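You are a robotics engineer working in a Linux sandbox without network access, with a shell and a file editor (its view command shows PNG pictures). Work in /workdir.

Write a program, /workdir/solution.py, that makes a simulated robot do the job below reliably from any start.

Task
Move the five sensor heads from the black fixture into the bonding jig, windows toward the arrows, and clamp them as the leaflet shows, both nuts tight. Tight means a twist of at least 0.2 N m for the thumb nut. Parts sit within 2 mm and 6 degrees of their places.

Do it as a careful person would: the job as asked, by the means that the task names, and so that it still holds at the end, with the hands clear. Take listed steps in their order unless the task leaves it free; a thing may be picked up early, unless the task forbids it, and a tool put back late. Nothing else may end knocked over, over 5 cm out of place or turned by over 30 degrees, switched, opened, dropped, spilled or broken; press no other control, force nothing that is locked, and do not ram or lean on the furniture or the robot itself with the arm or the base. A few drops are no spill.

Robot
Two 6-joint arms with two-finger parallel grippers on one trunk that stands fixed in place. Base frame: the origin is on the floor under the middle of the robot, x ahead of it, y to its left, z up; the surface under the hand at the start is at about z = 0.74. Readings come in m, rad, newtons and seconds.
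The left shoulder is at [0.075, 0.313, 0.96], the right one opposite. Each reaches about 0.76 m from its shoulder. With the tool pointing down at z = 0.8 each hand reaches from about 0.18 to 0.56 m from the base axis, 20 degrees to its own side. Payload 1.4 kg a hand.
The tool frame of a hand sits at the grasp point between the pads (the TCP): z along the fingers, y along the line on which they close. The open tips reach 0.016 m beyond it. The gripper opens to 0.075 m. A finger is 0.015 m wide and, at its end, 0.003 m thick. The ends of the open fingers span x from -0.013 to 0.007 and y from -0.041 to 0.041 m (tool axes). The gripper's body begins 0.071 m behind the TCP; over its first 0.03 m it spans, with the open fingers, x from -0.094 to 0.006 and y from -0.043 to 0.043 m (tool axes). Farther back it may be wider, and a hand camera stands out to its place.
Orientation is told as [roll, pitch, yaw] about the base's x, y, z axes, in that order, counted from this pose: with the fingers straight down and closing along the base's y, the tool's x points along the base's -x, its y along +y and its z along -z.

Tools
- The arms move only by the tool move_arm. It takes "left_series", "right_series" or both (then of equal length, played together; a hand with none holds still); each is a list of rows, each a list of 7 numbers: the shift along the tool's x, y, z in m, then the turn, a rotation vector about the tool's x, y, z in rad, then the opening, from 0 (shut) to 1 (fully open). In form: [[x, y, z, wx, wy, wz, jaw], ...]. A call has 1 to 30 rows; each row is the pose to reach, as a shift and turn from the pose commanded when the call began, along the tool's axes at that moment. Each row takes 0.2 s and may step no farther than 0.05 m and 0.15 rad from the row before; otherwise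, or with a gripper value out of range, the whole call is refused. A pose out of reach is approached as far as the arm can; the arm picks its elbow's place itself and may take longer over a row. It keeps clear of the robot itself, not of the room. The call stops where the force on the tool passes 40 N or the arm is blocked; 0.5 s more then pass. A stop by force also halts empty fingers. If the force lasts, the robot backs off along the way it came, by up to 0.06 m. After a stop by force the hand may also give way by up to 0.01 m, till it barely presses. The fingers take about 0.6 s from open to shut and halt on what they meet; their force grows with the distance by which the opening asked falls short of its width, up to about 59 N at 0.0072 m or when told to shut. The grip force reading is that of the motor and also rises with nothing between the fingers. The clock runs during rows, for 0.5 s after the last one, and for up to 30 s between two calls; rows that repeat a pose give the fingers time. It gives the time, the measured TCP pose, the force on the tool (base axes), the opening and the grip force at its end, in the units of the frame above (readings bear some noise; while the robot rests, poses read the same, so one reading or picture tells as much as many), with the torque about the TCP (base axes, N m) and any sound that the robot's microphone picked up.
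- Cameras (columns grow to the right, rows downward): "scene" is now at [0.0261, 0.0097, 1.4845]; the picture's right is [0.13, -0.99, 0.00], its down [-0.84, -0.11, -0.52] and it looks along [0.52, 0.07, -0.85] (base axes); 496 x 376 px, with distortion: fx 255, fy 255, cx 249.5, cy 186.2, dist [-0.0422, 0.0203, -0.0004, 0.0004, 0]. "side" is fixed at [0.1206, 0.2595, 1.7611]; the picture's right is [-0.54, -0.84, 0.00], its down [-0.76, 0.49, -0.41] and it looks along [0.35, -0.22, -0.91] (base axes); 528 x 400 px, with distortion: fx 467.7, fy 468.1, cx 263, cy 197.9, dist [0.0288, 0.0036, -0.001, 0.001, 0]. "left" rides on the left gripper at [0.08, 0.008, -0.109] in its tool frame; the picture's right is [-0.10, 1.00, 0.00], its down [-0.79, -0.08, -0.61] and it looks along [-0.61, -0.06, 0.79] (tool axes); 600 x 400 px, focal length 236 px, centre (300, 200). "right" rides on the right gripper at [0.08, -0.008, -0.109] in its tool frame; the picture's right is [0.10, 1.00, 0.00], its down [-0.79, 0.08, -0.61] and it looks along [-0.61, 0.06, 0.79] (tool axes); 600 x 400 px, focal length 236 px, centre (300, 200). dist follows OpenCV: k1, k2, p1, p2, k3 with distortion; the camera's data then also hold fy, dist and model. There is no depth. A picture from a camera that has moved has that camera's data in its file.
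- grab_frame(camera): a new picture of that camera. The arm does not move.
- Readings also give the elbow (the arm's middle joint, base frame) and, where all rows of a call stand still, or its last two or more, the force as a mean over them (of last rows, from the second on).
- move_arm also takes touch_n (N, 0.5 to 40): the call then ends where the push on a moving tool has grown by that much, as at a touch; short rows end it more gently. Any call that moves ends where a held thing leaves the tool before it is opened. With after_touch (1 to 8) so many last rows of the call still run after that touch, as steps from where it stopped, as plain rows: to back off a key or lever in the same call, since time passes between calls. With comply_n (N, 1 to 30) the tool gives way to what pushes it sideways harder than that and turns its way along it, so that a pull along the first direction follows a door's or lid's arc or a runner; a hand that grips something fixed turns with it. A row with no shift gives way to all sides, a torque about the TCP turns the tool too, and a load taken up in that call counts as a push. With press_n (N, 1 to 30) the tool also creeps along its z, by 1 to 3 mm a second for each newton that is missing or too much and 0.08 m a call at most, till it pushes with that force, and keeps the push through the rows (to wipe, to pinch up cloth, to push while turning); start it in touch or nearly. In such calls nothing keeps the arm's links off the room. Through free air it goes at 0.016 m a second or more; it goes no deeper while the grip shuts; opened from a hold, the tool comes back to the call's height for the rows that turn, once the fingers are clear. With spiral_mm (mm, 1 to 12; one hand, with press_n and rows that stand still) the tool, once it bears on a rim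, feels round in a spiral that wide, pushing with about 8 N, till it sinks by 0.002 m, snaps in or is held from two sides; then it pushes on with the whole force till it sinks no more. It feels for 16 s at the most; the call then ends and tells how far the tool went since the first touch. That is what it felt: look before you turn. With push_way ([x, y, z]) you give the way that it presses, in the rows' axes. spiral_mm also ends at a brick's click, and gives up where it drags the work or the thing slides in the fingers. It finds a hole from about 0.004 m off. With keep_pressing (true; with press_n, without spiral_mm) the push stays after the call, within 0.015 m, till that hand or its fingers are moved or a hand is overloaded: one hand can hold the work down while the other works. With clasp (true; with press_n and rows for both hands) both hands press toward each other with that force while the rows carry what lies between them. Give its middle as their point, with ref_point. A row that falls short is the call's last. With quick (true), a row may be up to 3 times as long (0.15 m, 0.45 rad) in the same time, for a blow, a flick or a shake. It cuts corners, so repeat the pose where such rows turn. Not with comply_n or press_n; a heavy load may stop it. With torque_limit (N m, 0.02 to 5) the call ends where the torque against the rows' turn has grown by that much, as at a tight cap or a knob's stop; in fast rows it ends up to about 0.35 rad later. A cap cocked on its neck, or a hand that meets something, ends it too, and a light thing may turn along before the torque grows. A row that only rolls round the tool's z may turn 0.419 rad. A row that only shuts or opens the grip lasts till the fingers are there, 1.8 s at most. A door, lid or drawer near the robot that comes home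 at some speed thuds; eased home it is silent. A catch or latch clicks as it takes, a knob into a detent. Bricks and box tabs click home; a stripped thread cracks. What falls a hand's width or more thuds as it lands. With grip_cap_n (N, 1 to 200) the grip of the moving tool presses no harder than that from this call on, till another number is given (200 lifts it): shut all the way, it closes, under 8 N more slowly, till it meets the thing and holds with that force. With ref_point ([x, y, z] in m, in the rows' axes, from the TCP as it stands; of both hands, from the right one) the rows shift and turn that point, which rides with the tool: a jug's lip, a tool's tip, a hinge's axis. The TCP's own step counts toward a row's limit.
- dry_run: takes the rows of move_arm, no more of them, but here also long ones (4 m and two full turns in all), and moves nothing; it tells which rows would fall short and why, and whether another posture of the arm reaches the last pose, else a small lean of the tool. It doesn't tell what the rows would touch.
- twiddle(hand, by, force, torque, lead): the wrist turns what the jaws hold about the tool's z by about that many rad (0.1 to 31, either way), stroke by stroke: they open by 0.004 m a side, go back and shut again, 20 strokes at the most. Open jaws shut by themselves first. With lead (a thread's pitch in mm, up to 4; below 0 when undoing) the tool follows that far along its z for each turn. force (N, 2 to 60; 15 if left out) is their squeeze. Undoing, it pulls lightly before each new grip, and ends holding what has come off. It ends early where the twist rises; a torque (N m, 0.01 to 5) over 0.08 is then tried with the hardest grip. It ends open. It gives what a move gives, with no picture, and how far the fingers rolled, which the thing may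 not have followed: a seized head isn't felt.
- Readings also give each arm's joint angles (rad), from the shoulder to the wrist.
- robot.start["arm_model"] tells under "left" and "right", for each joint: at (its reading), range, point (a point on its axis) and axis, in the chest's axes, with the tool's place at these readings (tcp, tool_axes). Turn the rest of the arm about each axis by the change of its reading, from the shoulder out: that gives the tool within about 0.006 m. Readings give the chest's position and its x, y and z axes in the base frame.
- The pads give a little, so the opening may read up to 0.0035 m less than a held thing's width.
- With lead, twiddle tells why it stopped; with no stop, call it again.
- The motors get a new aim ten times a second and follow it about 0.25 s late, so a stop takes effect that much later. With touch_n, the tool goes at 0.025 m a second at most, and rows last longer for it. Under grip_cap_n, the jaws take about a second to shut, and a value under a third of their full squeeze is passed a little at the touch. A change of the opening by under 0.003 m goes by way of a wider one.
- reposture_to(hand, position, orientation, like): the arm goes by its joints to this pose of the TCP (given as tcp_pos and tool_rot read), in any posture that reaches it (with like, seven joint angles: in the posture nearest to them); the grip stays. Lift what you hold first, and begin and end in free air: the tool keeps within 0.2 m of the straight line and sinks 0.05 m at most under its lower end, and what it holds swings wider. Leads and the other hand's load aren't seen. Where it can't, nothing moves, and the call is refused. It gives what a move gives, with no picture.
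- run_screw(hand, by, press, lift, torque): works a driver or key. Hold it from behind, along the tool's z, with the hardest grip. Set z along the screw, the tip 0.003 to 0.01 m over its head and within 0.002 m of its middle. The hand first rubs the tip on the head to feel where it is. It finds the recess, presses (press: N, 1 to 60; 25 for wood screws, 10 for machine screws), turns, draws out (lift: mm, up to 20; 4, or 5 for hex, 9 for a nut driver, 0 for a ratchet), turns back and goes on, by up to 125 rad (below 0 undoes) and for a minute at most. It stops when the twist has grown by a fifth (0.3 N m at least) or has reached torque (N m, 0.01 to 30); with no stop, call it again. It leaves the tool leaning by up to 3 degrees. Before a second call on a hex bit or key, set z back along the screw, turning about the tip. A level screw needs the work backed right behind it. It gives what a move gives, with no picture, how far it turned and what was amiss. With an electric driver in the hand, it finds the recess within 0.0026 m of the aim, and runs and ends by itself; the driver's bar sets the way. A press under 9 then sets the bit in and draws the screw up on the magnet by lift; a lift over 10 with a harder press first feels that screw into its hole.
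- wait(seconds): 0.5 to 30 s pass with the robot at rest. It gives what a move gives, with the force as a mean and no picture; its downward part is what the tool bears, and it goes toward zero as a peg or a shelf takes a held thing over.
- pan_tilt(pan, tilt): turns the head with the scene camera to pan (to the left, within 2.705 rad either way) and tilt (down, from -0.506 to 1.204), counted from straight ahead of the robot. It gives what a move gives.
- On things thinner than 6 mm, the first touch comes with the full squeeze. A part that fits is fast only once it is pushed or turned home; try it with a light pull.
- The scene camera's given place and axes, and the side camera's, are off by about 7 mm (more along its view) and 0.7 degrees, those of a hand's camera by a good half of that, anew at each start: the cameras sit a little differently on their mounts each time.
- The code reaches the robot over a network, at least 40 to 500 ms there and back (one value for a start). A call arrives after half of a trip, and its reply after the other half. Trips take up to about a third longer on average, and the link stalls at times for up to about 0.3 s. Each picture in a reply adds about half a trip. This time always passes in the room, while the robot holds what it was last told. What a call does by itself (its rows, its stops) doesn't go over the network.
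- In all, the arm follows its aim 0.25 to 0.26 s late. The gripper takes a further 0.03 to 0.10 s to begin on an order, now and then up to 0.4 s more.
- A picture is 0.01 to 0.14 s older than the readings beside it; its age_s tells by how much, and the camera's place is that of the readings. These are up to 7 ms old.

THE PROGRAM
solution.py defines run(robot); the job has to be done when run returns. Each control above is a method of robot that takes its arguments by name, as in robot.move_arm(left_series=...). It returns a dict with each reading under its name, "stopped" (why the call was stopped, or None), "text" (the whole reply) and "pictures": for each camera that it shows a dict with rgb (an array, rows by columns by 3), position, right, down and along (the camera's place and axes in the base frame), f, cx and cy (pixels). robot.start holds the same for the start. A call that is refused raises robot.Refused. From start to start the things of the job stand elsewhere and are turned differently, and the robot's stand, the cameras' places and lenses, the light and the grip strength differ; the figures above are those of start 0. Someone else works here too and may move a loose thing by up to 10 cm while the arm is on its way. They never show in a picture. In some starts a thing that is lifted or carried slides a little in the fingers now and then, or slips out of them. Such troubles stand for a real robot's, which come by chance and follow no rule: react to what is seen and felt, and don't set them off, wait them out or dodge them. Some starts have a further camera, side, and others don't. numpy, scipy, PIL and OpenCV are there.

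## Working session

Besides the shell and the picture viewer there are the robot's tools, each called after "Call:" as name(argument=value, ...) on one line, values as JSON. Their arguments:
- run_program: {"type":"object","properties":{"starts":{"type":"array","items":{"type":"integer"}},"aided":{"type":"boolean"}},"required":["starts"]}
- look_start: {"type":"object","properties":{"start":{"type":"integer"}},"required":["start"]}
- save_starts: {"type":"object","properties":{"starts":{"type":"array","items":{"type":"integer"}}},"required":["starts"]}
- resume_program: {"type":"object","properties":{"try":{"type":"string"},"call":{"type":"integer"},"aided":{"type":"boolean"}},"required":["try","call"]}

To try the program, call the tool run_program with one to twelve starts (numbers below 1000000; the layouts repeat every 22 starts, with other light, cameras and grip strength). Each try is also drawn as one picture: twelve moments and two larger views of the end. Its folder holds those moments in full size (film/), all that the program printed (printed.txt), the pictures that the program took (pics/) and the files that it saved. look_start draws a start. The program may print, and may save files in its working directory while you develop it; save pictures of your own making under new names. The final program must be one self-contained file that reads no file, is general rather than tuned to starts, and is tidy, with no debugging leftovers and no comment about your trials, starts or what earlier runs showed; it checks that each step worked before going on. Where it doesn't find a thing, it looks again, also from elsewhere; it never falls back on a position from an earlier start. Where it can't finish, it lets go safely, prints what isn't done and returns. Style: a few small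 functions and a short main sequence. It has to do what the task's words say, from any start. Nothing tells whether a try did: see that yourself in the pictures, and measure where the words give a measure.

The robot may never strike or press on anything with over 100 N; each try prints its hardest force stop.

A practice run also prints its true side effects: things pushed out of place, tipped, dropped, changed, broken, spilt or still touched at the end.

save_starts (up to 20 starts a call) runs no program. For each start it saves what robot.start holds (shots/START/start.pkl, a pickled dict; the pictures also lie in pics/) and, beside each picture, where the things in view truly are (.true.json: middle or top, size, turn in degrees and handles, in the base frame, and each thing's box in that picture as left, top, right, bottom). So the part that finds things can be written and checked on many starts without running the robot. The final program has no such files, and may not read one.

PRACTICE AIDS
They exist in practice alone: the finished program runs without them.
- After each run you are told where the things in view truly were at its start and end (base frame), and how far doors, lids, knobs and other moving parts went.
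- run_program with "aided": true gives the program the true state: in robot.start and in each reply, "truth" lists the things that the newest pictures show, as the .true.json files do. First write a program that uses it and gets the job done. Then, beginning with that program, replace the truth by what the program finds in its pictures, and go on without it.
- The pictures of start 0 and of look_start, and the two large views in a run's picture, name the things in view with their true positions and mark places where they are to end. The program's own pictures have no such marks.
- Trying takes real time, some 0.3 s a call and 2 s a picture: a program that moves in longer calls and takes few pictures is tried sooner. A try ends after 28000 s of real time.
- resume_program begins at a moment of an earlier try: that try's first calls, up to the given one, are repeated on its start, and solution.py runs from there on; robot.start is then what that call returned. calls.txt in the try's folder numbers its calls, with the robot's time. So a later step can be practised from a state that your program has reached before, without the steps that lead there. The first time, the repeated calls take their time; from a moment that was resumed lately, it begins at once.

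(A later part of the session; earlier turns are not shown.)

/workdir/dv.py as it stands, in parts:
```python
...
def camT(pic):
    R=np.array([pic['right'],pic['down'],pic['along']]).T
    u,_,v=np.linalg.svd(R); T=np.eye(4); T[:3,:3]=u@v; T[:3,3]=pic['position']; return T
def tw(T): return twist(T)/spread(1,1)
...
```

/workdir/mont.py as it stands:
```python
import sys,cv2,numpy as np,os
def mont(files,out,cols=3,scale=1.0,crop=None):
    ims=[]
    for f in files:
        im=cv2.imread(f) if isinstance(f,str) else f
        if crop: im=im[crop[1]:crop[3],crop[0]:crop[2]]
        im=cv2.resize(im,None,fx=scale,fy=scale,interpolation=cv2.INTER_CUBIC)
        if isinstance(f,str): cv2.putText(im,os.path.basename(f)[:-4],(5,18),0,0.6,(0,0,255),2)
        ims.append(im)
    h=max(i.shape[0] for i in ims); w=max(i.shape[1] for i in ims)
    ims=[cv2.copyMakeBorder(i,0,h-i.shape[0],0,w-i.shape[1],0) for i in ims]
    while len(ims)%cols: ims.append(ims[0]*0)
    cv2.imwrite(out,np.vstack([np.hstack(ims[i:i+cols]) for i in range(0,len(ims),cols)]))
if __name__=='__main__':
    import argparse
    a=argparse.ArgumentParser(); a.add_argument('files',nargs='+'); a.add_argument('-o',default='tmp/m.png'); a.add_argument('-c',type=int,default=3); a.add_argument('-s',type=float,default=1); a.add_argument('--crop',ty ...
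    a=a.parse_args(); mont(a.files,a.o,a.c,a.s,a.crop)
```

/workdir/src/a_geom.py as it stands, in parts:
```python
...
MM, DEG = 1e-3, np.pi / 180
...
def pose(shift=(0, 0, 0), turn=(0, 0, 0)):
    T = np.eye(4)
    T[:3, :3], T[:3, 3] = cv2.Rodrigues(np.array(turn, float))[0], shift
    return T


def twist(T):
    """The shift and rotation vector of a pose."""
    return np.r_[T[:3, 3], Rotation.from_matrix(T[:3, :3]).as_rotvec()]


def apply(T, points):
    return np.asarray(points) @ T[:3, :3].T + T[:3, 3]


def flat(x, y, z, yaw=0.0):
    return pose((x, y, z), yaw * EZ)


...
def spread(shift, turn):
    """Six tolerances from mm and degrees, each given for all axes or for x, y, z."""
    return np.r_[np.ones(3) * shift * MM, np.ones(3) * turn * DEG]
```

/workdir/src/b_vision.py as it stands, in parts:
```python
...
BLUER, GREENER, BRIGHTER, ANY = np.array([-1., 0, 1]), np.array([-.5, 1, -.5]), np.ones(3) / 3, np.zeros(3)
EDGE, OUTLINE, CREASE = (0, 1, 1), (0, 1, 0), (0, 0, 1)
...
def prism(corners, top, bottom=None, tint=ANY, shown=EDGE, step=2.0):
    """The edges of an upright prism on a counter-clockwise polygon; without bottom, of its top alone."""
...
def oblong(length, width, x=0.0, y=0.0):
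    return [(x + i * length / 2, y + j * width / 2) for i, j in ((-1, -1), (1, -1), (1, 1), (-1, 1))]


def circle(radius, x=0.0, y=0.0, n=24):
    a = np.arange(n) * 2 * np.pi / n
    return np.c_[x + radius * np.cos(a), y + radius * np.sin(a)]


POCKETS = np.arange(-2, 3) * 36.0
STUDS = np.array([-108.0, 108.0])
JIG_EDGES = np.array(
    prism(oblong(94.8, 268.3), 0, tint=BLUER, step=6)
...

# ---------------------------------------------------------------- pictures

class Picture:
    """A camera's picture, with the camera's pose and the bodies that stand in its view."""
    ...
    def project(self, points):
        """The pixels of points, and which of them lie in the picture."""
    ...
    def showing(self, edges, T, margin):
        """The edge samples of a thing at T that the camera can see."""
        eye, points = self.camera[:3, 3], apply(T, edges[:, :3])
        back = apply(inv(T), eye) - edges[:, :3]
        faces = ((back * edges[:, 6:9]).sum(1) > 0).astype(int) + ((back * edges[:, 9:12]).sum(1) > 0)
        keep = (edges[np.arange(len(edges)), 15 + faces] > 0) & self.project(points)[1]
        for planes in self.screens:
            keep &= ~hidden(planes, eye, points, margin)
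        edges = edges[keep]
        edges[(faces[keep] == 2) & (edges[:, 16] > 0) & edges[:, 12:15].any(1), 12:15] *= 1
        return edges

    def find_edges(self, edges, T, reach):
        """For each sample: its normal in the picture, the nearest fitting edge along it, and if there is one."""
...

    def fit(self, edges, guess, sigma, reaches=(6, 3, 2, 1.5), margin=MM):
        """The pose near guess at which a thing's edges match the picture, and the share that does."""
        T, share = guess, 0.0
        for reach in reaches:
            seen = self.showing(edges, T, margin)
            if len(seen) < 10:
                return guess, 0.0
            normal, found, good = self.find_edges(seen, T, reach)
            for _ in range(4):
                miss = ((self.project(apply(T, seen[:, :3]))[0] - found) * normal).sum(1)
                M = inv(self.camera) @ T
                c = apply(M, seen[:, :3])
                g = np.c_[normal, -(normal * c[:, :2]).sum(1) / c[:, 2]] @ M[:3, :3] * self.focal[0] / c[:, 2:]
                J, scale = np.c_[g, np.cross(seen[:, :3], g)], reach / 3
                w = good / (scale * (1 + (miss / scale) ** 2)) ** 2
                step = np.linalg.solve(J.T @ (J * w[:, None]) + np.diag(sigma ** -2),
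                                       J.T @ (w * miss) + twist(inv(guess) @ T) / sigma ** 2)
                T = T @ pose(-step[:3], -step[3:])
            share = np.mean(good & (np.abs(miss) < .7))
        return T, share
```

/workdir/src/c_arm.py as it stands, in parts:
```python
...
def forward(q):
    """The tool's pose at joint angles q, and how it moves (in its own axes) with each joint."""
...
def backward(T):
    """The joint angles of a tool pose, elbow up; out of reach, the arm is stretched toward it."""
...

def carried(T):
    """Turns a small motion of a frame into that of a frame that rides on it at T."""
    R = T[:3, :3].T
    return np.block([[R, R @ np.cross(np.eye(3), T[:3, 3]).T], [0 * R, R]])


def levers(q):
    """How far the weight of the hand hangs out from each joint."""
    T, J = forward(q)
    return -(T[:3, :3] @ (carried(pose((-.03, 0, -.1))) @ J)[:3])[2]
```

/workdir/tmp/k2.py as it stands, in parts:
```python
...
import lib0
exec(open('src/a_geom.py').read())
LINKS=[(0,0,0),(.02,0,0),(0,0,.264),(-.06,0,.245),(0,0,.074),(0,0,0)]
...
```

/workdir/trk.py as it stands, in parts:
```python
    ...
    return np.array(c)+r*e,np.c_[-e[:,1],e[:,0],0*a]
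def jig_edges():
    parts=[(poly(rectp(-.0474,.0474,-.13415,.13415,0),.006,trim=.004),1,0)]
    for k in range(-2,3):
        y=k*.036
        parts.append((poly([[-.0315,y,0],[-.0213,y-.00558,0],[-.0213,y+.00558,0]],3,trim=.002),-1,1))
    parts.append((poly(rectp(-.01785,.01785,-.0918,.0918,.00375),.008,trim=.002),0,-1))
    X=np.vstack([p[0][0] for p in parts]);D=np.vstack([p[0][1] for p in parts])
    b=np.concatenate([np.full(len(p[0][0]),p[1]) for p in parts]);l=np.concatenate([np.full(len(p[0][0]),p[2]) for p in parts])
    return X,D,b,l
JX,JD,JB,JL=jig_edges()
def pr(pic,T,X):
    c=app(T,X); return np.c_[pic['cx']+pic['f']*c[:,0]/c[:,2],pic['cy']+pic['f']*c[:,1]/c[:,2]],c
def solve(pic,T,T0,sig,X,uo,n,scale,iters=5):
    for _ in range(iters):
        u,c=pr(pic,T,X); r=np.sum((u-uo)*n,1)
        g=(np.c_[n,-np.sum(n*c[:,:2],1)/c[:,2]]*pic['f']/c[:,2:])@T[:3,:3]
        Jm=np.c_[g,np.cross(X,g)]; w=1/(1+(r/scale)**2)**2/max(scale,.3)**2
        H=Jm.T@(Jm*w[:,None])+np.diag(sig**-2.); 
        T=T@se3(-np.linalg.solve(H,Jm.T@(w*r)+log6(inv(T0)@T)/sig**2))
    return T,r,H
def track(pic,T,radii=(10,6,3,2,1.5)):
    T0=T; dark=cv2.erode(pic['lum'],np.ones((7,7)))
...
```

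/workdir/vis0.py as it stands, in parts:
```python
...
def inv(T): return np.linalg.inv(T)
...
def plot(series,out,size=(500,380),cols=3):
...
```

View /workdir/tmp/m.png

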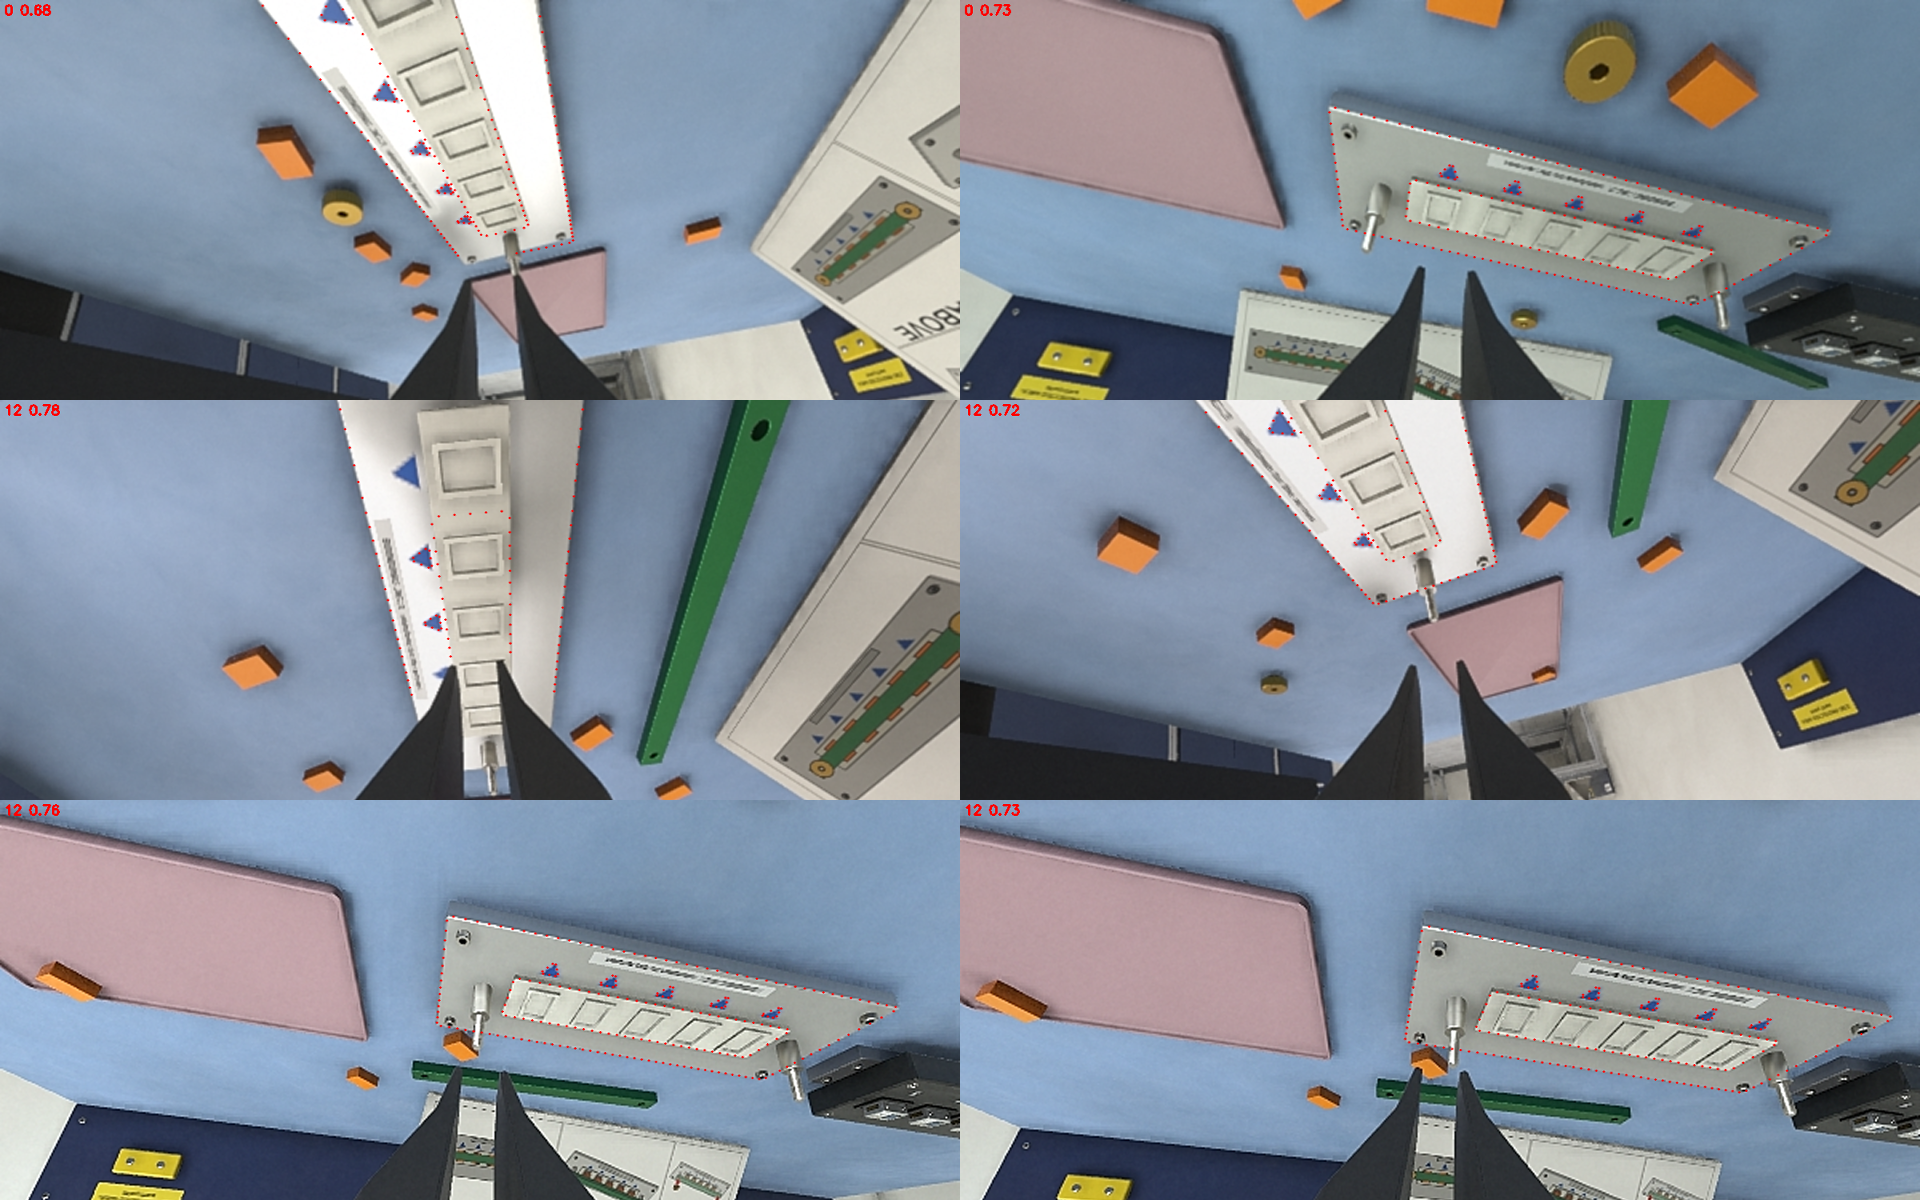

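```bash
cd /workdir && python3 - <<'E'
s=open('src/b_vision.py').read()
s=s.replace("""        edges = edges[keep]
        edges[(faces[keep] == 2) & (edges[:, 16] > 0) & edges[:, 12:15].any(1), 12:15] *= 1
        return edges
""","""        return edges[keep]
""")
s=s.replace("""            seen = self.showing(edges, T, margin)
""","""            seen = self.showing(edges if reach < 5 else edges[edges[:, 12:15].any(1)], T, margin)
""")
open('src/b_vision.py','w').write(s)
E
cat > tmp/t2.py <<'E'
exec(open('dv.py').read())
VV=pickle.load(open('tmp/views.pkl','rb'))
def model(root,e,q,d):
    lv=levers(q); T,J=forward(q+e[:6]+e[6:12]*lv+e[12:18]*d); X=pose(e[18:21],e[21:24]); A=carried(X)@J
    return root@pose(e[24:27],e[27:30])@T@X,np.hstack([A,A*lv,A*d,np.eye(6),carried(T@X)])
def evaluate(cams,variants=(('all',[]),),show=False):
 tot={}
 for st,y0 in((0,0),(12,.05)):
  for side,g in(('left',1),('right',-1)):
    mount={'left':[0.08,0.008,-0.1103,-0.497,-0.548,1.601],'right':[0.08,-0.008,-0.1096,-0.534,-0.484,1.4148]}[side]
    C=pose(mount[:3],mount[3:]); root=pose((.06-.5,.3*g-y0,.96-.752))
    V=[(l['q'],np.clip((l['qc']-l['q'])/FRICTION*2,-1,1),c) for i,(l,c) in enumerate(zip(VV[st],cams[st])) if l['side']==side and not(st==12 and i==0)]
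    def fit(V,sig):
        e=np.zeros(30); w=1/spread(.7,.25)
        for _ in range(4):
            A=[np.diag(1/sig)];b=[-e/sig]
            for q,d,T in V:
                M,J=model(root,e,q,d); A.append(J*w[:,None]); b.append(twist(inv(M)@T@inv(C))*w)
            e=e+np.linalg.lstsq(np.vstack(A),np.concatenate(b))[0]
        return e
    def res(e,V):
        out=[]
        for q,d,T in V:
            M=model(root,e,q,d)[0]; r=tw(inv(M)@T@inv(C)); out.append(np.r_[M[:3,:3]@r[:3],M[:3,:3]@r[3:]])
        return np.array(out)
    for name,k in variants:
        sig=ERRORS.copy(); sig[18:21]=.004; sig[list(k)]=1e-7
        R=np.vstack([res(fit(V[i::3],sig),[v for j,v in enumerate(V) if j%3!=i]) for i in range(3)])
        e=fit(V,sig); tot.setdefault(name,[[],[]]); tot[name][0].append(R); tot[name][1].append(res(e,V))
        if show: print(st,side,name); print((e.reshape(5,6)*1000).round(1))
 for n,(a,b) in tot.items(): print('  %-10s'%n,'cv',np.sqrt((np.vstack(a)**2).mean(0)),'fit',np.vstack(b).std(0))
def refit(E):
    cams={};sh=[]
    for st in VV:
        cams[st]=[]
        for v in VV[st]:
            p=Picture(v['pic'],v['cam'],v['F']); T,s=p.fit(E,np.eye(4),spread(20,6),(2,1.5,1.2)); cams[st].append(inv(T)@v['cam']); sh.append(s)
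    print('share',np.percentile(sh,[2,10,50])); return cams
arrows=[row for y in POCKETS for row in prism([(-31.5, y), (-21.3, y - 5.58), (-21.3, y + 5.58)], 0, tint=-BLUER, step=3)]
nest=prism(oblong(35.7,183.6),3.8,step=6)
if __name__=='__main__' and len(sys.argv)==1:
    for n,E in(('base',prism(oblong(94.8,268.3),0,tint=BLUER,step=6)+nest+arrows),('outline',prism(oblong(94.8,268.3),0,tint=BLUER,shown=OUTLINE,step=6)+nest+arrows)):
        print(n); c=refit(np.array(E)); evaluate(c)
    evaluate(c,(('all',[]),('nosag',range(6,12)),('noplay',range(12,18)),('norootrot',[27,28]),('notoolrot',[21,22,23])))
    evaluate(c,show=True)
E
python3 tmp/t2.py
```

```text
base
share [0.86 0.9  0.96]
  all        cv [1.35 1.4  1.2  0.45 0.6  0.14] fit [0.86 0.88 0.87 0.29 0.44 0.12]
outline
share [0.83 0.9  0.97]
  all        cv [1.27 1.27 1.16 0.39 0.55 0.13] fit [0.85 0.78 0.85 0.23 0.4  0.11]
  all        cv [1.27 1.27 1.16 0.39 0.55 0.13] fit [0.85 0.78 0.85 0.23 0.4  0.11]
  nosag      cv [1.29 1.29 1.17 0.39 0.55 0.13] fit [0.86 0.82 0.86 0.23 0.4  0.11]
  noplay     cv [1.4  1.44 1.21 0.37 0.56 0.19] fit [0.99 1.07 1.01 0.23 0.42 0.17]
  norootrot  cv [1.27 1.28 1.19 0.39 0.54 0.14] fit [0.85 0.79 0.89 0.24 0.4  0.11]
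  notoolrot  cv [1.3  1.39 1.14 0.32 0.63 0.13] fit [0.9  0.82 0.84 0.27 0.47 0.12]
0 left all
[[  6.1 -10.5  10.5 -43.2  11.7  17. ]
 [  0.   40.5 -13.8   6.7   2.6   0.3]
 [ -2.8  -0.7   0.3   1.8  -2.1  -2.7]
 [ -0.6  -4.8   3.   18.5  -9.3   7.3]
 [ -9.6  -3.8   1.8   3.1  -4.7   4.7]]
0 right all
[[  9.6   0.3  -7.9  61.8  45.4  -8.1]
 [ -0.   27.9  -0.3  31.5 -13.7   0.1]
 [ -2.   -1.8  -0.5  -1.9  -1.7  -0.5]
 [ -6.5  -1.5   8.    0.8  -5.7  -0.3]
 [ 11.9   0.2  -3.5   1.5 -11.9   7.3]]
12 left all
[[ 16.8   8.6  -4.1 -88.   61.8  26.8]
 [  0.  -10.8 -11.3  18.8  -0.4   0. ]
 [ -2.3  -0.   -1.7   0.5  -0.7  -2.1]
 [ -2.7   0.   -0.8  -1.5  -4.7   5.1]
 [-24.9  -1.6   2.4   1.7  -4.3  12.8]]
12 right all
[[  1.4 -10.2  -2.1 -11.1  11.2 -10.2]
 [  0.   27.3  14.8  27.9  -3.8   0.1]
 [ -2.7  -1.7  -0.8  -0.4  -1.4  -0.5]
 [ -1.   -0.3  -4.2  -4.5   0.5  -1.7]
 [ -4.3   2.1  -3.2  -3.4  -8.9   1.1]]
  all        cv [1.27 1.27 1.16 0.39 0.55 0.13] fit [0.85 0.78 0.85 0.23 0.4  0.11]
```

```bash
cd /workdir && cat > tmp/t5.py <<'E'
import sys; sys.argv.append('x')
exec(open('tmp/t2.py').read())
from vis0 import plot
E=np.array(prism(oblong(94.8,268.3),0,tint=BLUER,shown=OUTLINE,step=6)+nest+arrows)
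cams=refit(E); S=[]
for st,y0 in((0,0),(12,.05)):
  for side,g in(('left',1),('right',-1)):
    mount={'left':[0.08,0.008,-0.1103,-0.497,-0.548,1.601],'right':[0.08,-0.008,-0.1096,-0.534,-0.484,1.4148]}[side]
    C=pose(mount[:3],mount[3:]); root=pose((.06-.5,.3*g-y0,.96-.752))
    V=[(l['q'],np.clip((l['qc']-l['q'])/FRICTION*2,-1,1),c) for i,(l,c) in enumerate(zip(VV[st],cams[st])) if l['side']==side and not(st==12 and i==0)]
    D=np.array([backward(inv(root)@T@inv(C))-q for q,d,T in V])*1000; L=np.array([levers(q) for q,d,T in V]); Q=np.array([v[0] for v in V]); d=np.array([v[1] for v in V])
    P=D[:,1:4].sum(1)
    S+=[(f'{st} {side} pitch err vs lever4',[(L[m,3],P[m]) for m in(d[:,3]>0,d[:,3]<=0)]),(f'swing err vs lever5',[(L[m,4],D[m,4]) for m in(d[:,4]>0,d[:,4]<=0)]),('pitch err vs q4',[(Q[m,3],P[m]) for m in(d[:,3]>0,d[:,3]<=0)]),('pitch err vs q6',[(Q[m,5],P[m]) for m in(d[:,3]>0,d[:,3]<=0)])]
plot(S,'tmp/m.png',(450,300),4)
E
python3 tmp/t5.py
```

```text
share [0.8255 0.8964 0.965 ]
```

View /workdir/tmp/m.png

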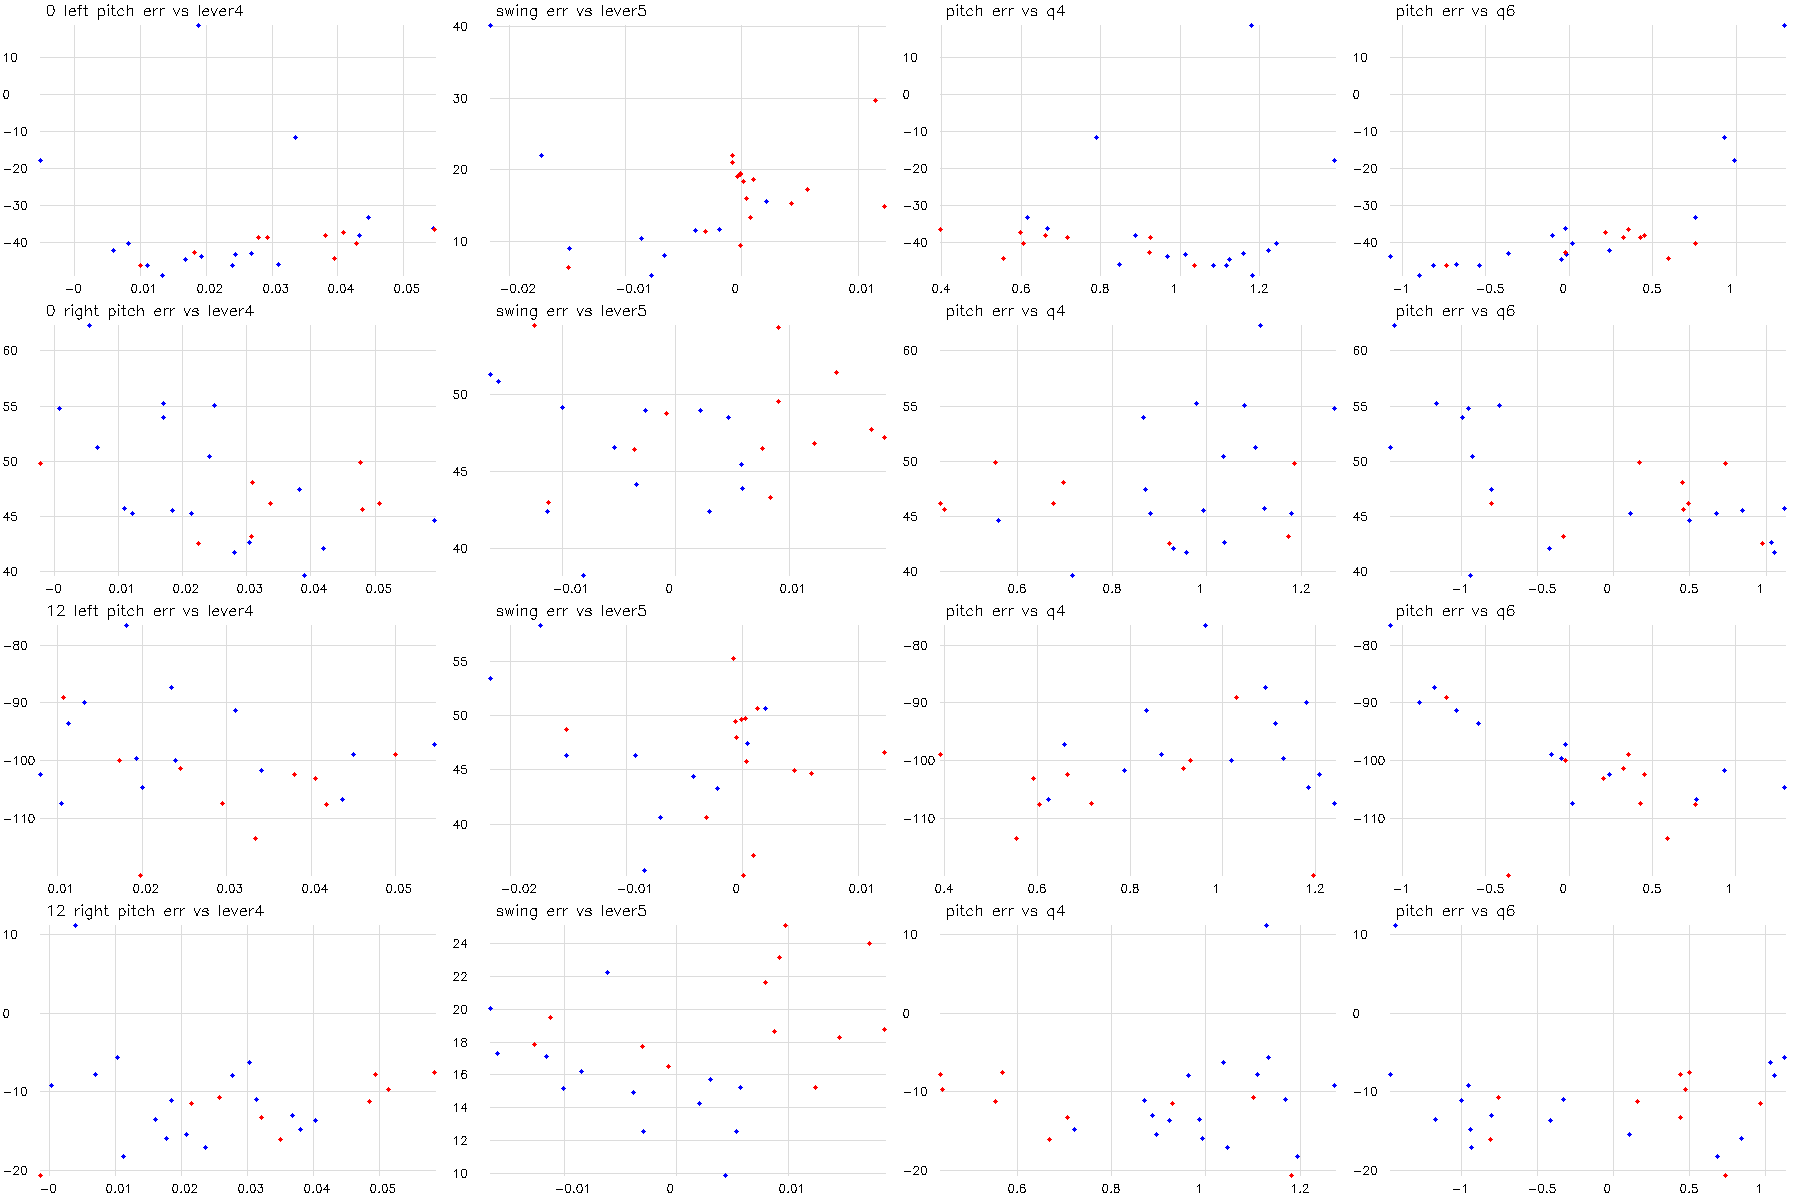

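```bash
cd /workdir && cat > tmp/ba.py <<'E'
import sys; sys.argv.append('x')
exec(open('tmp/t2.py').read())
def flip(rows):
    r=np.array(rows); r[:,9:12]*=-1; return list(r)
def fixed(rows): return rows
P0=dict(px=47.4,py=134.15,pz=0,fx=47.4,fy=134.15,nx=17.85,ny=91.8,nz=3.8,cx=17.85,cy=91.8,at=-31.5,ab=-21.3,aw=5.58,ox=13.85,oy=9.75,rz=5.9,ix=11.6,iy=7.6,sy=108,pr=6,pt=21,sr=3,st=43,tr=2,kx=38.3,ky=124,kr=2.3,kz=5,l0=-44.9,l1=-36.7,ly=55)
def groups(p):
    g={}
    g['plate']=prism(oblong(2*p['px'],2*p['py']),p['pz'],tint=BLUER,shown=OUTLINE,step=6.1)
    g['front']=prism(oblong(2*p['fx'],2*p['fy']),0,tint=-BRIGHTER,shown=CREASE,step=6.1)
    g['nest']=prism(oblong(2*p['nx'],2*p['ny']),p['nz'],shown=OUTLINE,step=6.5)
    g['nestc']=prism(oblong(2*p['cx'],2*p['cy']),p['nz'],tint=-BRIGHTER,shown=CREASE,step=6.5)
    g['arrow']=[r for y in POCKETS for r in prism([(p['at'],y),(p['ab'],y-p['aw']),(p['ab'],y+p['aw'])],0,tint=-BLUER,step=3.2)]
    g['rimo']=[r for y in POCKETS for r in prism(oblong(2*p['ox'],2*p['oy'],0,y),p['rz'],tint=-BRIGHTER,shown=CREASE,step=6.1)]
    g['rimi']=[r for y in POCKETS for r in prism(oblong(2*p['ix'],2*p['iy'],0,y)[::-1],p['rz'],tint=-BRIGHTER,shown=CREASE,step=6.1)]
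    vert=lambda rows:[r for r in rows if r[5]>.9]
    g['post']=[r for s in(-1,1) for r in vert(prism(circle(p['pr'],0,s*p['sy']),19,3,step=2.1))]
    g['ptop']=[r for s in(-1,1) for r in prism(circle(p['pr'],0,s*p['sy']),p['pt'],shown=CREASE,step=3)]
    g['stud']=[r for s in(-1,1) for r in vert(prism(circle(p['sr'],0,s*p['sy']),40,26,step=1.5))]
    g['stop']=[r for s in(-1,1) for r in prism(circle(p['tr'],0,s*p['sy'],8),p['st'],shown=OUTLINE,step=3)]
    g['sock']=[r for s in(-1,1) for t in(-1,1) for r in prism(circle(p['kr'],t*p['kx'],s*p['ky'],8),p['kz'],tint=BRIGHTER,step=3)]
    g['label']=prism(oblong(p['l1']-p['l0'],2*p['ly'],(p['l0']+p['l1'])/2),0,step=6.3)
    return g
def build(p,use):
    g=groups(p); return np.array([r for k in use for r in g[k]]),np.array([k for k in use for r in g[k]])
if __name__=='__main__':
  p=dict(P0); use=list(groups(p)); names=list(p)
  views=[v for st in VV for i,v in enumerate(VV[st]) if not(st==12 and i==0)]
  pics=[Picture(v['pic'],v['cam'],v['F']) for v in views]; Ts=[np.eye(4)]*len(pics)
  for it in range(6):
    E,G=build(p,use); E=np.c_[E,np.arange(len(E))]; dX=[]
    for n in names:
        q=dict(p); q[n]+=.001; dX.append((build(q,use)[0][:,:3]-E[:,:3])/.001)
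    dX=np.array(dX); H=np.eye(len(names))/2**2; b=np.zeros(len(names)); R={k:[] for k in use}
    for i,pic in enumerate(pics):
        T,s=pic.fit(E,Ts[i],spread(20,6),(2,1.5)); Ts[i]=T
        S=pic.showing(E,T,MM); idx=S[:,-1].astype(int); n,f,good=pic.find_edges(S,T,1.5)
        miss=((pic.project(apply(T,S[:,:3]))[0]-f)*n).sum(1); M=inv(pic.camera)@T; c=apply(M,S[:,:3])
        g=np.c_[n,-(n*c[:,:2]).sum(1)/c[:,2]]@M[:3,:3]*pic.focal[0]/c[:,2:]
        J=np.c_[g,np.cross(S[:,:3],g)]; K=(dX[:,idx]*g).sum(2).T; w=np.sqrt(good/(.5*(1+(miss/.5)**2))**2)
        J,K,r=J*w[:,None],K*w[:,None],miss*w; Q=np.linalg.qr(J)[0]; K=K-Q@(Q.T@K); r=r-Q@(Q.T@r); H+=K.T@K; b+=K.T@r
        for k in use: R[k]+=list(np.where(good,miss,9)[G[idx]==k])
    d=-np.linalg.solve(H,b)
    for n,x in zip(names,d): p[n]+=1.5*x if it<4 else x
  print({k:round(float(v),2) for k,v in p.items()})
  for k in use: r=np.array(R[k]); m=np.abs(r)<.7; print(k,len(r),'share %.2f rms %.2f'%(m.mean(),np.sqrt((r[m]**2).mean())))
  pickle.dump(p,open('tmp/jigp.pkl','wb'))
  for u in(use,['plate','nest','nestc','arrow'],['plate','nest','nestc','arrow','stud','post'],['plate','nest','nestc','arrow','rimo','rimi'],['plate','nest','nestc','arrow','stud','post','sock'],['plate','nest','nestc','arrow','stud','post','sock','rimo','rimi'],['plate','front','nest','nestc','arrow','stud','post','sock','rimo','rimi']):
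    print(u); evaluate(refit(build(p,u)[0]))
E
time python3 tmp/ba.py
```

```text
{'px': 47.52, 'py': 134.5, 'pz': -0.63, 'fx': 47.82, 'fy': 134.73, 'nx': 17.75, 'ny': 91.82, 'nz': 3.48, 'cx': 17.91, 'cy': 91.75, 'at': -31.68, 'ab': -21.39, 'aw': 5.7, 'ox': 13.58, 'oy': 9.67, 'rz': 5.85, 'ix': 11.63, 'iy': 7.59, 'sy': 108.01, 'pr': 5.9, 'pt': 21.58, 'sr': 2.97, 'st': 43.06, 'tr': 2.07, 'kx': 37.94, 'ky': 124.96, 'kr': 1.84, 'kz': 3.99, 'l0': -44.87, 'l1': -36.84, 'ly': 55.04}
plate 5431 share 0.97 rms 0.18
front 2775 share 0.94 rms 0.28
nest 2816 share 0.99 rms 0.15
nestc 2288 share 0.91 rms 0.17
arrow 3571 share 0.90 rms 0.19
rimo 2654 share 0.85 rms 0.16
rimi 2000 share 0.79 rms 0.17
post 1859 share 0.84 rms 0.31
ptop 1484 share 0.89 rms 0.30
stud 2210 share 0.75 rms 0.32
stop 465 share 0.86 rms 0.26
sock 1968 share 0.83 rms 0.22
label 2880 share 0.97 rms 0.16
['plate', 'front', 'nest', 'nestc', 'arrow', 'rimo', 'rimi', 'post', 'ptop', 'stud', 'stop', 'sock', 'label']
share [0.72 0.85 0.91]
  all        cv [0.95 1.03 1.03 0.21 0.26 0.12] fit [0.61 0.68 0.74 0.16 0.21 0.09]
['plate', 'nest', 'nestc', 'arrow']
share [0.78 0.89 0.97]
  all        cv [1.09 1.09 1.09 0.25 0.39 0.12] fit [0.75 0.71 0.82 0.19 0.33 0.09]
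['plate', 'nest', 'nestc', 'arrow', 'stud', 'post']
share [0.77 0.85 0.92]
  all        cv [1.03 1.53 1.1  0.25 0.35 0.13] fit [0.71 0.99 0.82 0.19 0.29 0.1 ]
['plate', 'nest', 'nestc', 'arrow', 'rimo', 'rimi']
share [0.69 0.81 0.94]
  all        cv [1.02 1.08 1.09 0.24 0.33 0.12] fit [0.69 0.71 0.8  0.19 0.28 0.09]
['plate', 'nest', 'nestc', 'arrow', 'stud', 'post', 'sock']
share [0.76 0.83 0.92]
  all        cv [0.97 1.05 1.08 0.23 0.31 0.13] fit [0.65 0.68 0.78 0.17 0.24 0.1 ]
['plate', 'nest', 'nestc', 'arrow', 'stud', 'post', 'sock', 'rimo', 'rimi']
share [0.7  0.82 0.92]
  all        cv [0.95 1.04 1.06 0.21 0.27 0.12] fit [0.62 0.67 0.77 0.16 0.21 0.09]
['plate', 'front', 'nest', 'nestc', 'arrow', 'stud', 'post', 'sock', 'rimo', 'rimi']
share [0.7  0.83 0.92]
  all        cv [0.99 1.04 1.05 0.22 0.29 0.12] fit [0.62 0.69 0.76 0.18 0.23 0.09]
real	0m27.482s
user	0m27.212s
sys	0m0.392s
```

```bash
cd /workdir && python3 - <<'E'
s=open('src/b_vision.py').read()
a=s.index('JIG_EDGES = np.array('); b=s.index('# ---------------------------------------------------------------- pictures')
s=s[:a]+'''

def jig_edges():
    rows = prism(oblong(95, 269), -.6, tint=BLUER, shown=OUTLINE, step=6)
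    rows += prism(oblong(35.7, 183.6), 3.5, step=6) + prism(oblong(8, 110, -40.85), 0, step=7)
    for y in POCKETS:
        rows += prism([(-31.7, y), (-21.4, y - 5.7), (-21.4, y + 5.7)], 0, tint=-BLUER, step=3)
        for rim in oblong(27.2, 19.3, 0, y), oblong(23.2, 15.2, 0, y)[::-1]:
            rows += prism(rim, 5.85, tint=-BRIGHTER, shown=CREASE, step=6)
    for y in STUDS:
        rows += prism(circle(5.9, 0, y), 21.6, shown=CREASE) + prism(circle(2.07, 0, y, 8), 43, shown=OUTLINE)
        rows += [row for row in prism(circle(2.97, 0, y), 40, 26) if row[5] > .9]
    for x, y in oblong(75.9, 250):
        rows += prism(circle(1.85, x, y, 8), 4, tint=BRIGHTER)
    return np.array(rows)


JIG_EDGES = jig_edges()


'''+s[b:]
s=s.replace('''    def fit(self, edges, guess, sigma, reaches=(6, 3, 2, 1.5), margin=MM):
        """The pose near guess at which a thing's edges match the picture, and the share that does."""
        T, share = guess, 0.0
''','''    def fit(self, edges, guess, doubt, reaches=(6, 3, 2, 1.5), about=np.eye(4), margin=MM):
        """The pose at which a thing's edges match the picture, and which samples do. The guess is
        good to within doubt, which is told for a frame that rides on the thing at about."""
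        T, trust = guess, carried(about).T @ np.diag(doubt ** -2) @ carried(about)
''')
s=s.replace("seen = self.showing(edges if reach < 5 else edges[edges[:, 12:15].any(1)], T, margin)","seen = self.showing(edges, T, margin)")
s=s.replace("                return guess, 0.0\n","                return guess, np.zeros(1, bool)\n")
s=s.replace("""            normal, found, good = self.find_edges(seen, T, reach)
""","""            normal, found, good = self.find_edges(seen, T, reach)
            if reach > 4:
                good &= seen[:, 12:15].any(1) & (seen[:, 16] > 0)
""")
s=s.replace("""                step = np.linalg.solve(J.T @ (J * w[:, None]) + np.diag(sigma ** -2),
                                       J.T @ (w * miss) + twist(inv(guess) @ T) / sigma ** 2)
""","""                step = np.linalg.solve(J.T @ (J * w[:, None]) + trust, J.T @ (w * miss) + trust @ twist(inv(guess) @ T))
""")
s=s.replace("""            share = np.mean(good & (np.abs(miss) < .7))
        return T, share
""","""        return T, good & (np.abs(miss) < .7)
""")
open('src/b_vision.py','w').write(s)
c=open('src/c_arm.py').read()
a=c.index('def carried(T):'); b=c.index('def levers(q):')
carried=c[a:b]; c=c[:a]
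open('src/c_arm.py','w').write(c)
g=open('src/a_geom.py').read()
g=g.replace('def flat(x, y',carried+'def flat(x, y')
open('src/a_geom.py','w').write(g)
E
cat > tmp/tips.py <<'E'
exec(open('dv.py').read())
def tips(rgb):
    lum=cv2.resize(rgb.astype(np.float32).mean(2)[140:230,190:410],None,fx=4,fy=4,interpolation=cv2.INTER_CUBIC)
    out=[]
    for x0 in (0,440):
        part=lum[:,x0:x0+440]
        level=(np.median(part[:60])+np.percentile(part[-60:],10))/2
        n,lab=cv2.connectedComponents((part<level).astype(np.uint8))
        k=np.bincount(lab[-1][lab[-1]>0]).argmax(); v,u=np.nonzero(lab==k); top=v<v.min()+8
        out.append([(u[top].mean()+x0+.5)/4-.5+190,v.min()/4-.5+140])
    return np.array(out)
if __name__=='__main__':
  log=pickle.load(open('runs/006_start0/log.pkl','rb'))
  for side in('left','right'):
    G=[];U=[]
    for l in log:
        if 'pic' in l and l['tag'].startswith('jaw') and l['side']==side and l['r'][side+'_finger_gap']>.02:
            G.append(l['r'][side+'_finger_gap']); U.append(tips(l['pic']['rgb']))
    U=np.array(U); sep=norm(U[:,0]-U[:,1],axis=1); c=np.polyfit(G,sep,1); print(side,sep,c,'depth',235.6/c[0],'thick',c[1]/c[0]*1000,U.mean(1))
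  X=[]
  for s in range(22):
    st=pickle.load(open(f'shots/{s}/start.pkl','rb'))
    for side in('left','right'):
        pic=st['pictures'][side]; T=pose(st[side+'_tcp_pos']); T[:3,:3]=Rotation.from_euler('xyz',st[side+'_tool_rot']).as_matrix()@np.diag([-1,1,-1])
        C=inv(T)@camT(pic)
        try: u=tips(pic['rgb'])
        except Exception as e: continue
        d=np.c_[(u-[300,200])/235.6,[1,1]]@C[:3,:3].T
        # both tips at equal x,z, 77.6 apart
        t=np.linalg.lstsq(np.c_[d[1],-d[0]],[0,.0776,0])[0]; mid=C[:3,3]+(d[1]*t[0]+d[0]*t[1])/2
        e=d[1]*t[0]-d[0]*t[1]-[0,.0776,0]
        print(s,side,u.ravel(),mid*1000,norm(e)*1000); 
        if norm(e)<.002: X.append(mid*1000)
  X=np.array(X); print(len(X),np.median(X,0),X.mean(0),X.std(0))
E
python3 tmp/tips.py
```

```text
left [132.93  95.59  70.07  44.61] [1696.09    5.66] depth 0.1389074890013878 thick 3.3350746645904596 [[308.69 172.62]
 [307.94 172.5 ]
 [307.65 172.62]
 [307.38 172.75]]
right [137.29  98.48  72.31  46.02] [1751.91    5.75] depth 0.13448166884417748 thick 3.2813150910735933 [[302.49 167.25]
 [303.04 167.25]
 [303.34 167.25]
 [303.46 167.38]]
0 left [242.44 178.25 374.84 166.5 ] [8.2  5.12 8.5 ] 0.3009986812736535
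0 right [234.13 161.5  370.89 172.75] [14.59  1.13  6.65] 0.16749580595075977
1 left [233.7  169.5  364.85 157.5 ] [12.03  0.12 12.82] 0.4101364216165731
1 right [237.35 161.25 366.64 173.  ] [10.08  0.36 13.44] 0.308683569630873
2 left [243.   183.   362.74 173.5 ] [-1.67  1.57 18.13] 0.033330455279627635
2 right [238.73 162.5  363.65 173.25] [ 6.15  1.22 17.63] 0.19285576692249587
3 left [230.07 182.5  361.57 171.  ] [ 6.75 -2.38  7.07] 0.36354115035267703
3 right [227.72 164.   364.13 176.25] [10.96 -3.59  6.09] 0.41722591913149637
4 left [227.52 172.25 365.91 160.75] [14.78 -1.    4.98] 0.15122678049783675
4 right [231.7  168.5  356.43 178.5 ] [ 3.45 -4.36 16.08] 0.3129327904755579
5 left [235.03 174.   362.91 164.  ] [ 7.89 -0.43 13.4 ] 0.5769681000639787
5 right [233.63 165.   353.66 175.  ] [ 1.97 -3.42 23.29] 0.1640867086135718
6 left [235.02 175.25 371.64 163.25] [12.75  2.6   5.38] 0.16304656066032094
6 right [191.23 162.5  356.94 181.5 ] [ 22.98 -13.1  -14.7 ] 2.3747824701868674
7 left [230.09 183.75 361.05 172.5 ] [ 6.17 -2.21  6.95] 0.2664706969890345
7 right [232.97 173.75 357.41 183.75] [ 0.02 -2.17 14.2 ] 0.20717003234518314
8 left [233.4  172.25 358.88 161.75] [ 8.05 -2.47 16.95] 0.05177303201735013
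8 right [237.41 161.   369.4  173.75] [12.17  1.31 11.16] 0.5802054406458511
9 left [244.65 177.75 371.94 166.75] [ 5.74  5.47 13.27] 0.12426676823096255
9 right [233.22 171.75 361.2  182.  ] [ 4.47 -2.08 11.53] 0.17254524108100627
10 left [229.53 174.75 357.63 164.  ] [ 8.7  -3.42 13.11] 0.24304796915187554
10 right [235.08 170.75 366.7  181.5 ] [6.35 1.44 8.13] 0.10568810083741735
11 left [238.69 171.25 378.14 158.  ] [15.04  5.42  4.73] 0.6797111868242577
11 right [218.68 160.75 361.71 171.5 ] [16.3  -7.49  2.52] 0.8842055007001708
12 left [234.44 169.75 362.25 157.5 ] [10.96 -0.36 15.37] 0.599451385253205
12 right [236.26 162.5  362.13 172.5 ] [ 6.65 -0.33 16.72] 0.3821126774930566
13 left [237.53 181.   359.86 170.25] [ 1.47 -1.59 16.09] 0.2772439425424558
13 right [233.3  164.75 364.44 175.5 ] [ 9.81 -1.28 10.76] 0.2300517328149679
14 left [240.32 173.75 363.31 162.75] [ 5.56  0.89 18.98] 0.18748600078360877
14 right [234.54 157.5  360.02 169.75] [ 8.76 -2.11 18.79] 0.8690228818553133
15 left [237.9  177.   366.5  166.25] [ 7.79  1.68 12.09] 0.1462529974362933
15 right [230.31 163.   356.16 174.5 ] [ 6.5  -3.17 16.42] 0.6341053528664178
16 left [239.01 177.   371.01 165.5 ] [9.53 2.83 8.84] 0.17987161527164822
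16 right [237.73 164.5  366.39 175.5 ] [ 9.43  2.09 12.88] 0.01406753235590001
17 left [231.32 173.25 357.69 161.75] [ 8.15 -3.73 15.46] 0.39244819991438207
17 right [236.43 167.75 366.97 178.75] [ 8.27  0.07 10.23] 0.01185402858892403
18 left [238.45 179.   366.5  167.75] [ 6.15  0.92 12.02] 0.4034657348329796
18 right [231.7  163.   365.56 175.5 ] [11.96 -0.53  8.86] 0.5865709739792966
19 left [233.14 170.5  359.44 159.5 ] [ 9.63 -2.42 16.54] 0.1794751481831521
19 right [232.65 169.   357.58 179.  ] [ 4.33 -2.36 15.27] 0.4204215472291336
20 left [234.33 174.75 363.5  162.75] [ 8.76 -0.49 12.18] 0.5727890991546588
20 right [222.91 159.5  327.24 173.5 ] [ -8.53 -18.48  43.37] 3.5979367441162085
21 left [234.5  175.25 362.58 163.25] [ 8.52 -1.16 13.13] 0.575291197200781
21 right [239.24 162.75 361.41 173.5 ] [ 4.61  0.78 20.55] 0.40463362144512155
42 [ 8.18 -0.46 13.  ] [ 8.04 -0.46 12.55] [3.9  2.65 4.69]
```

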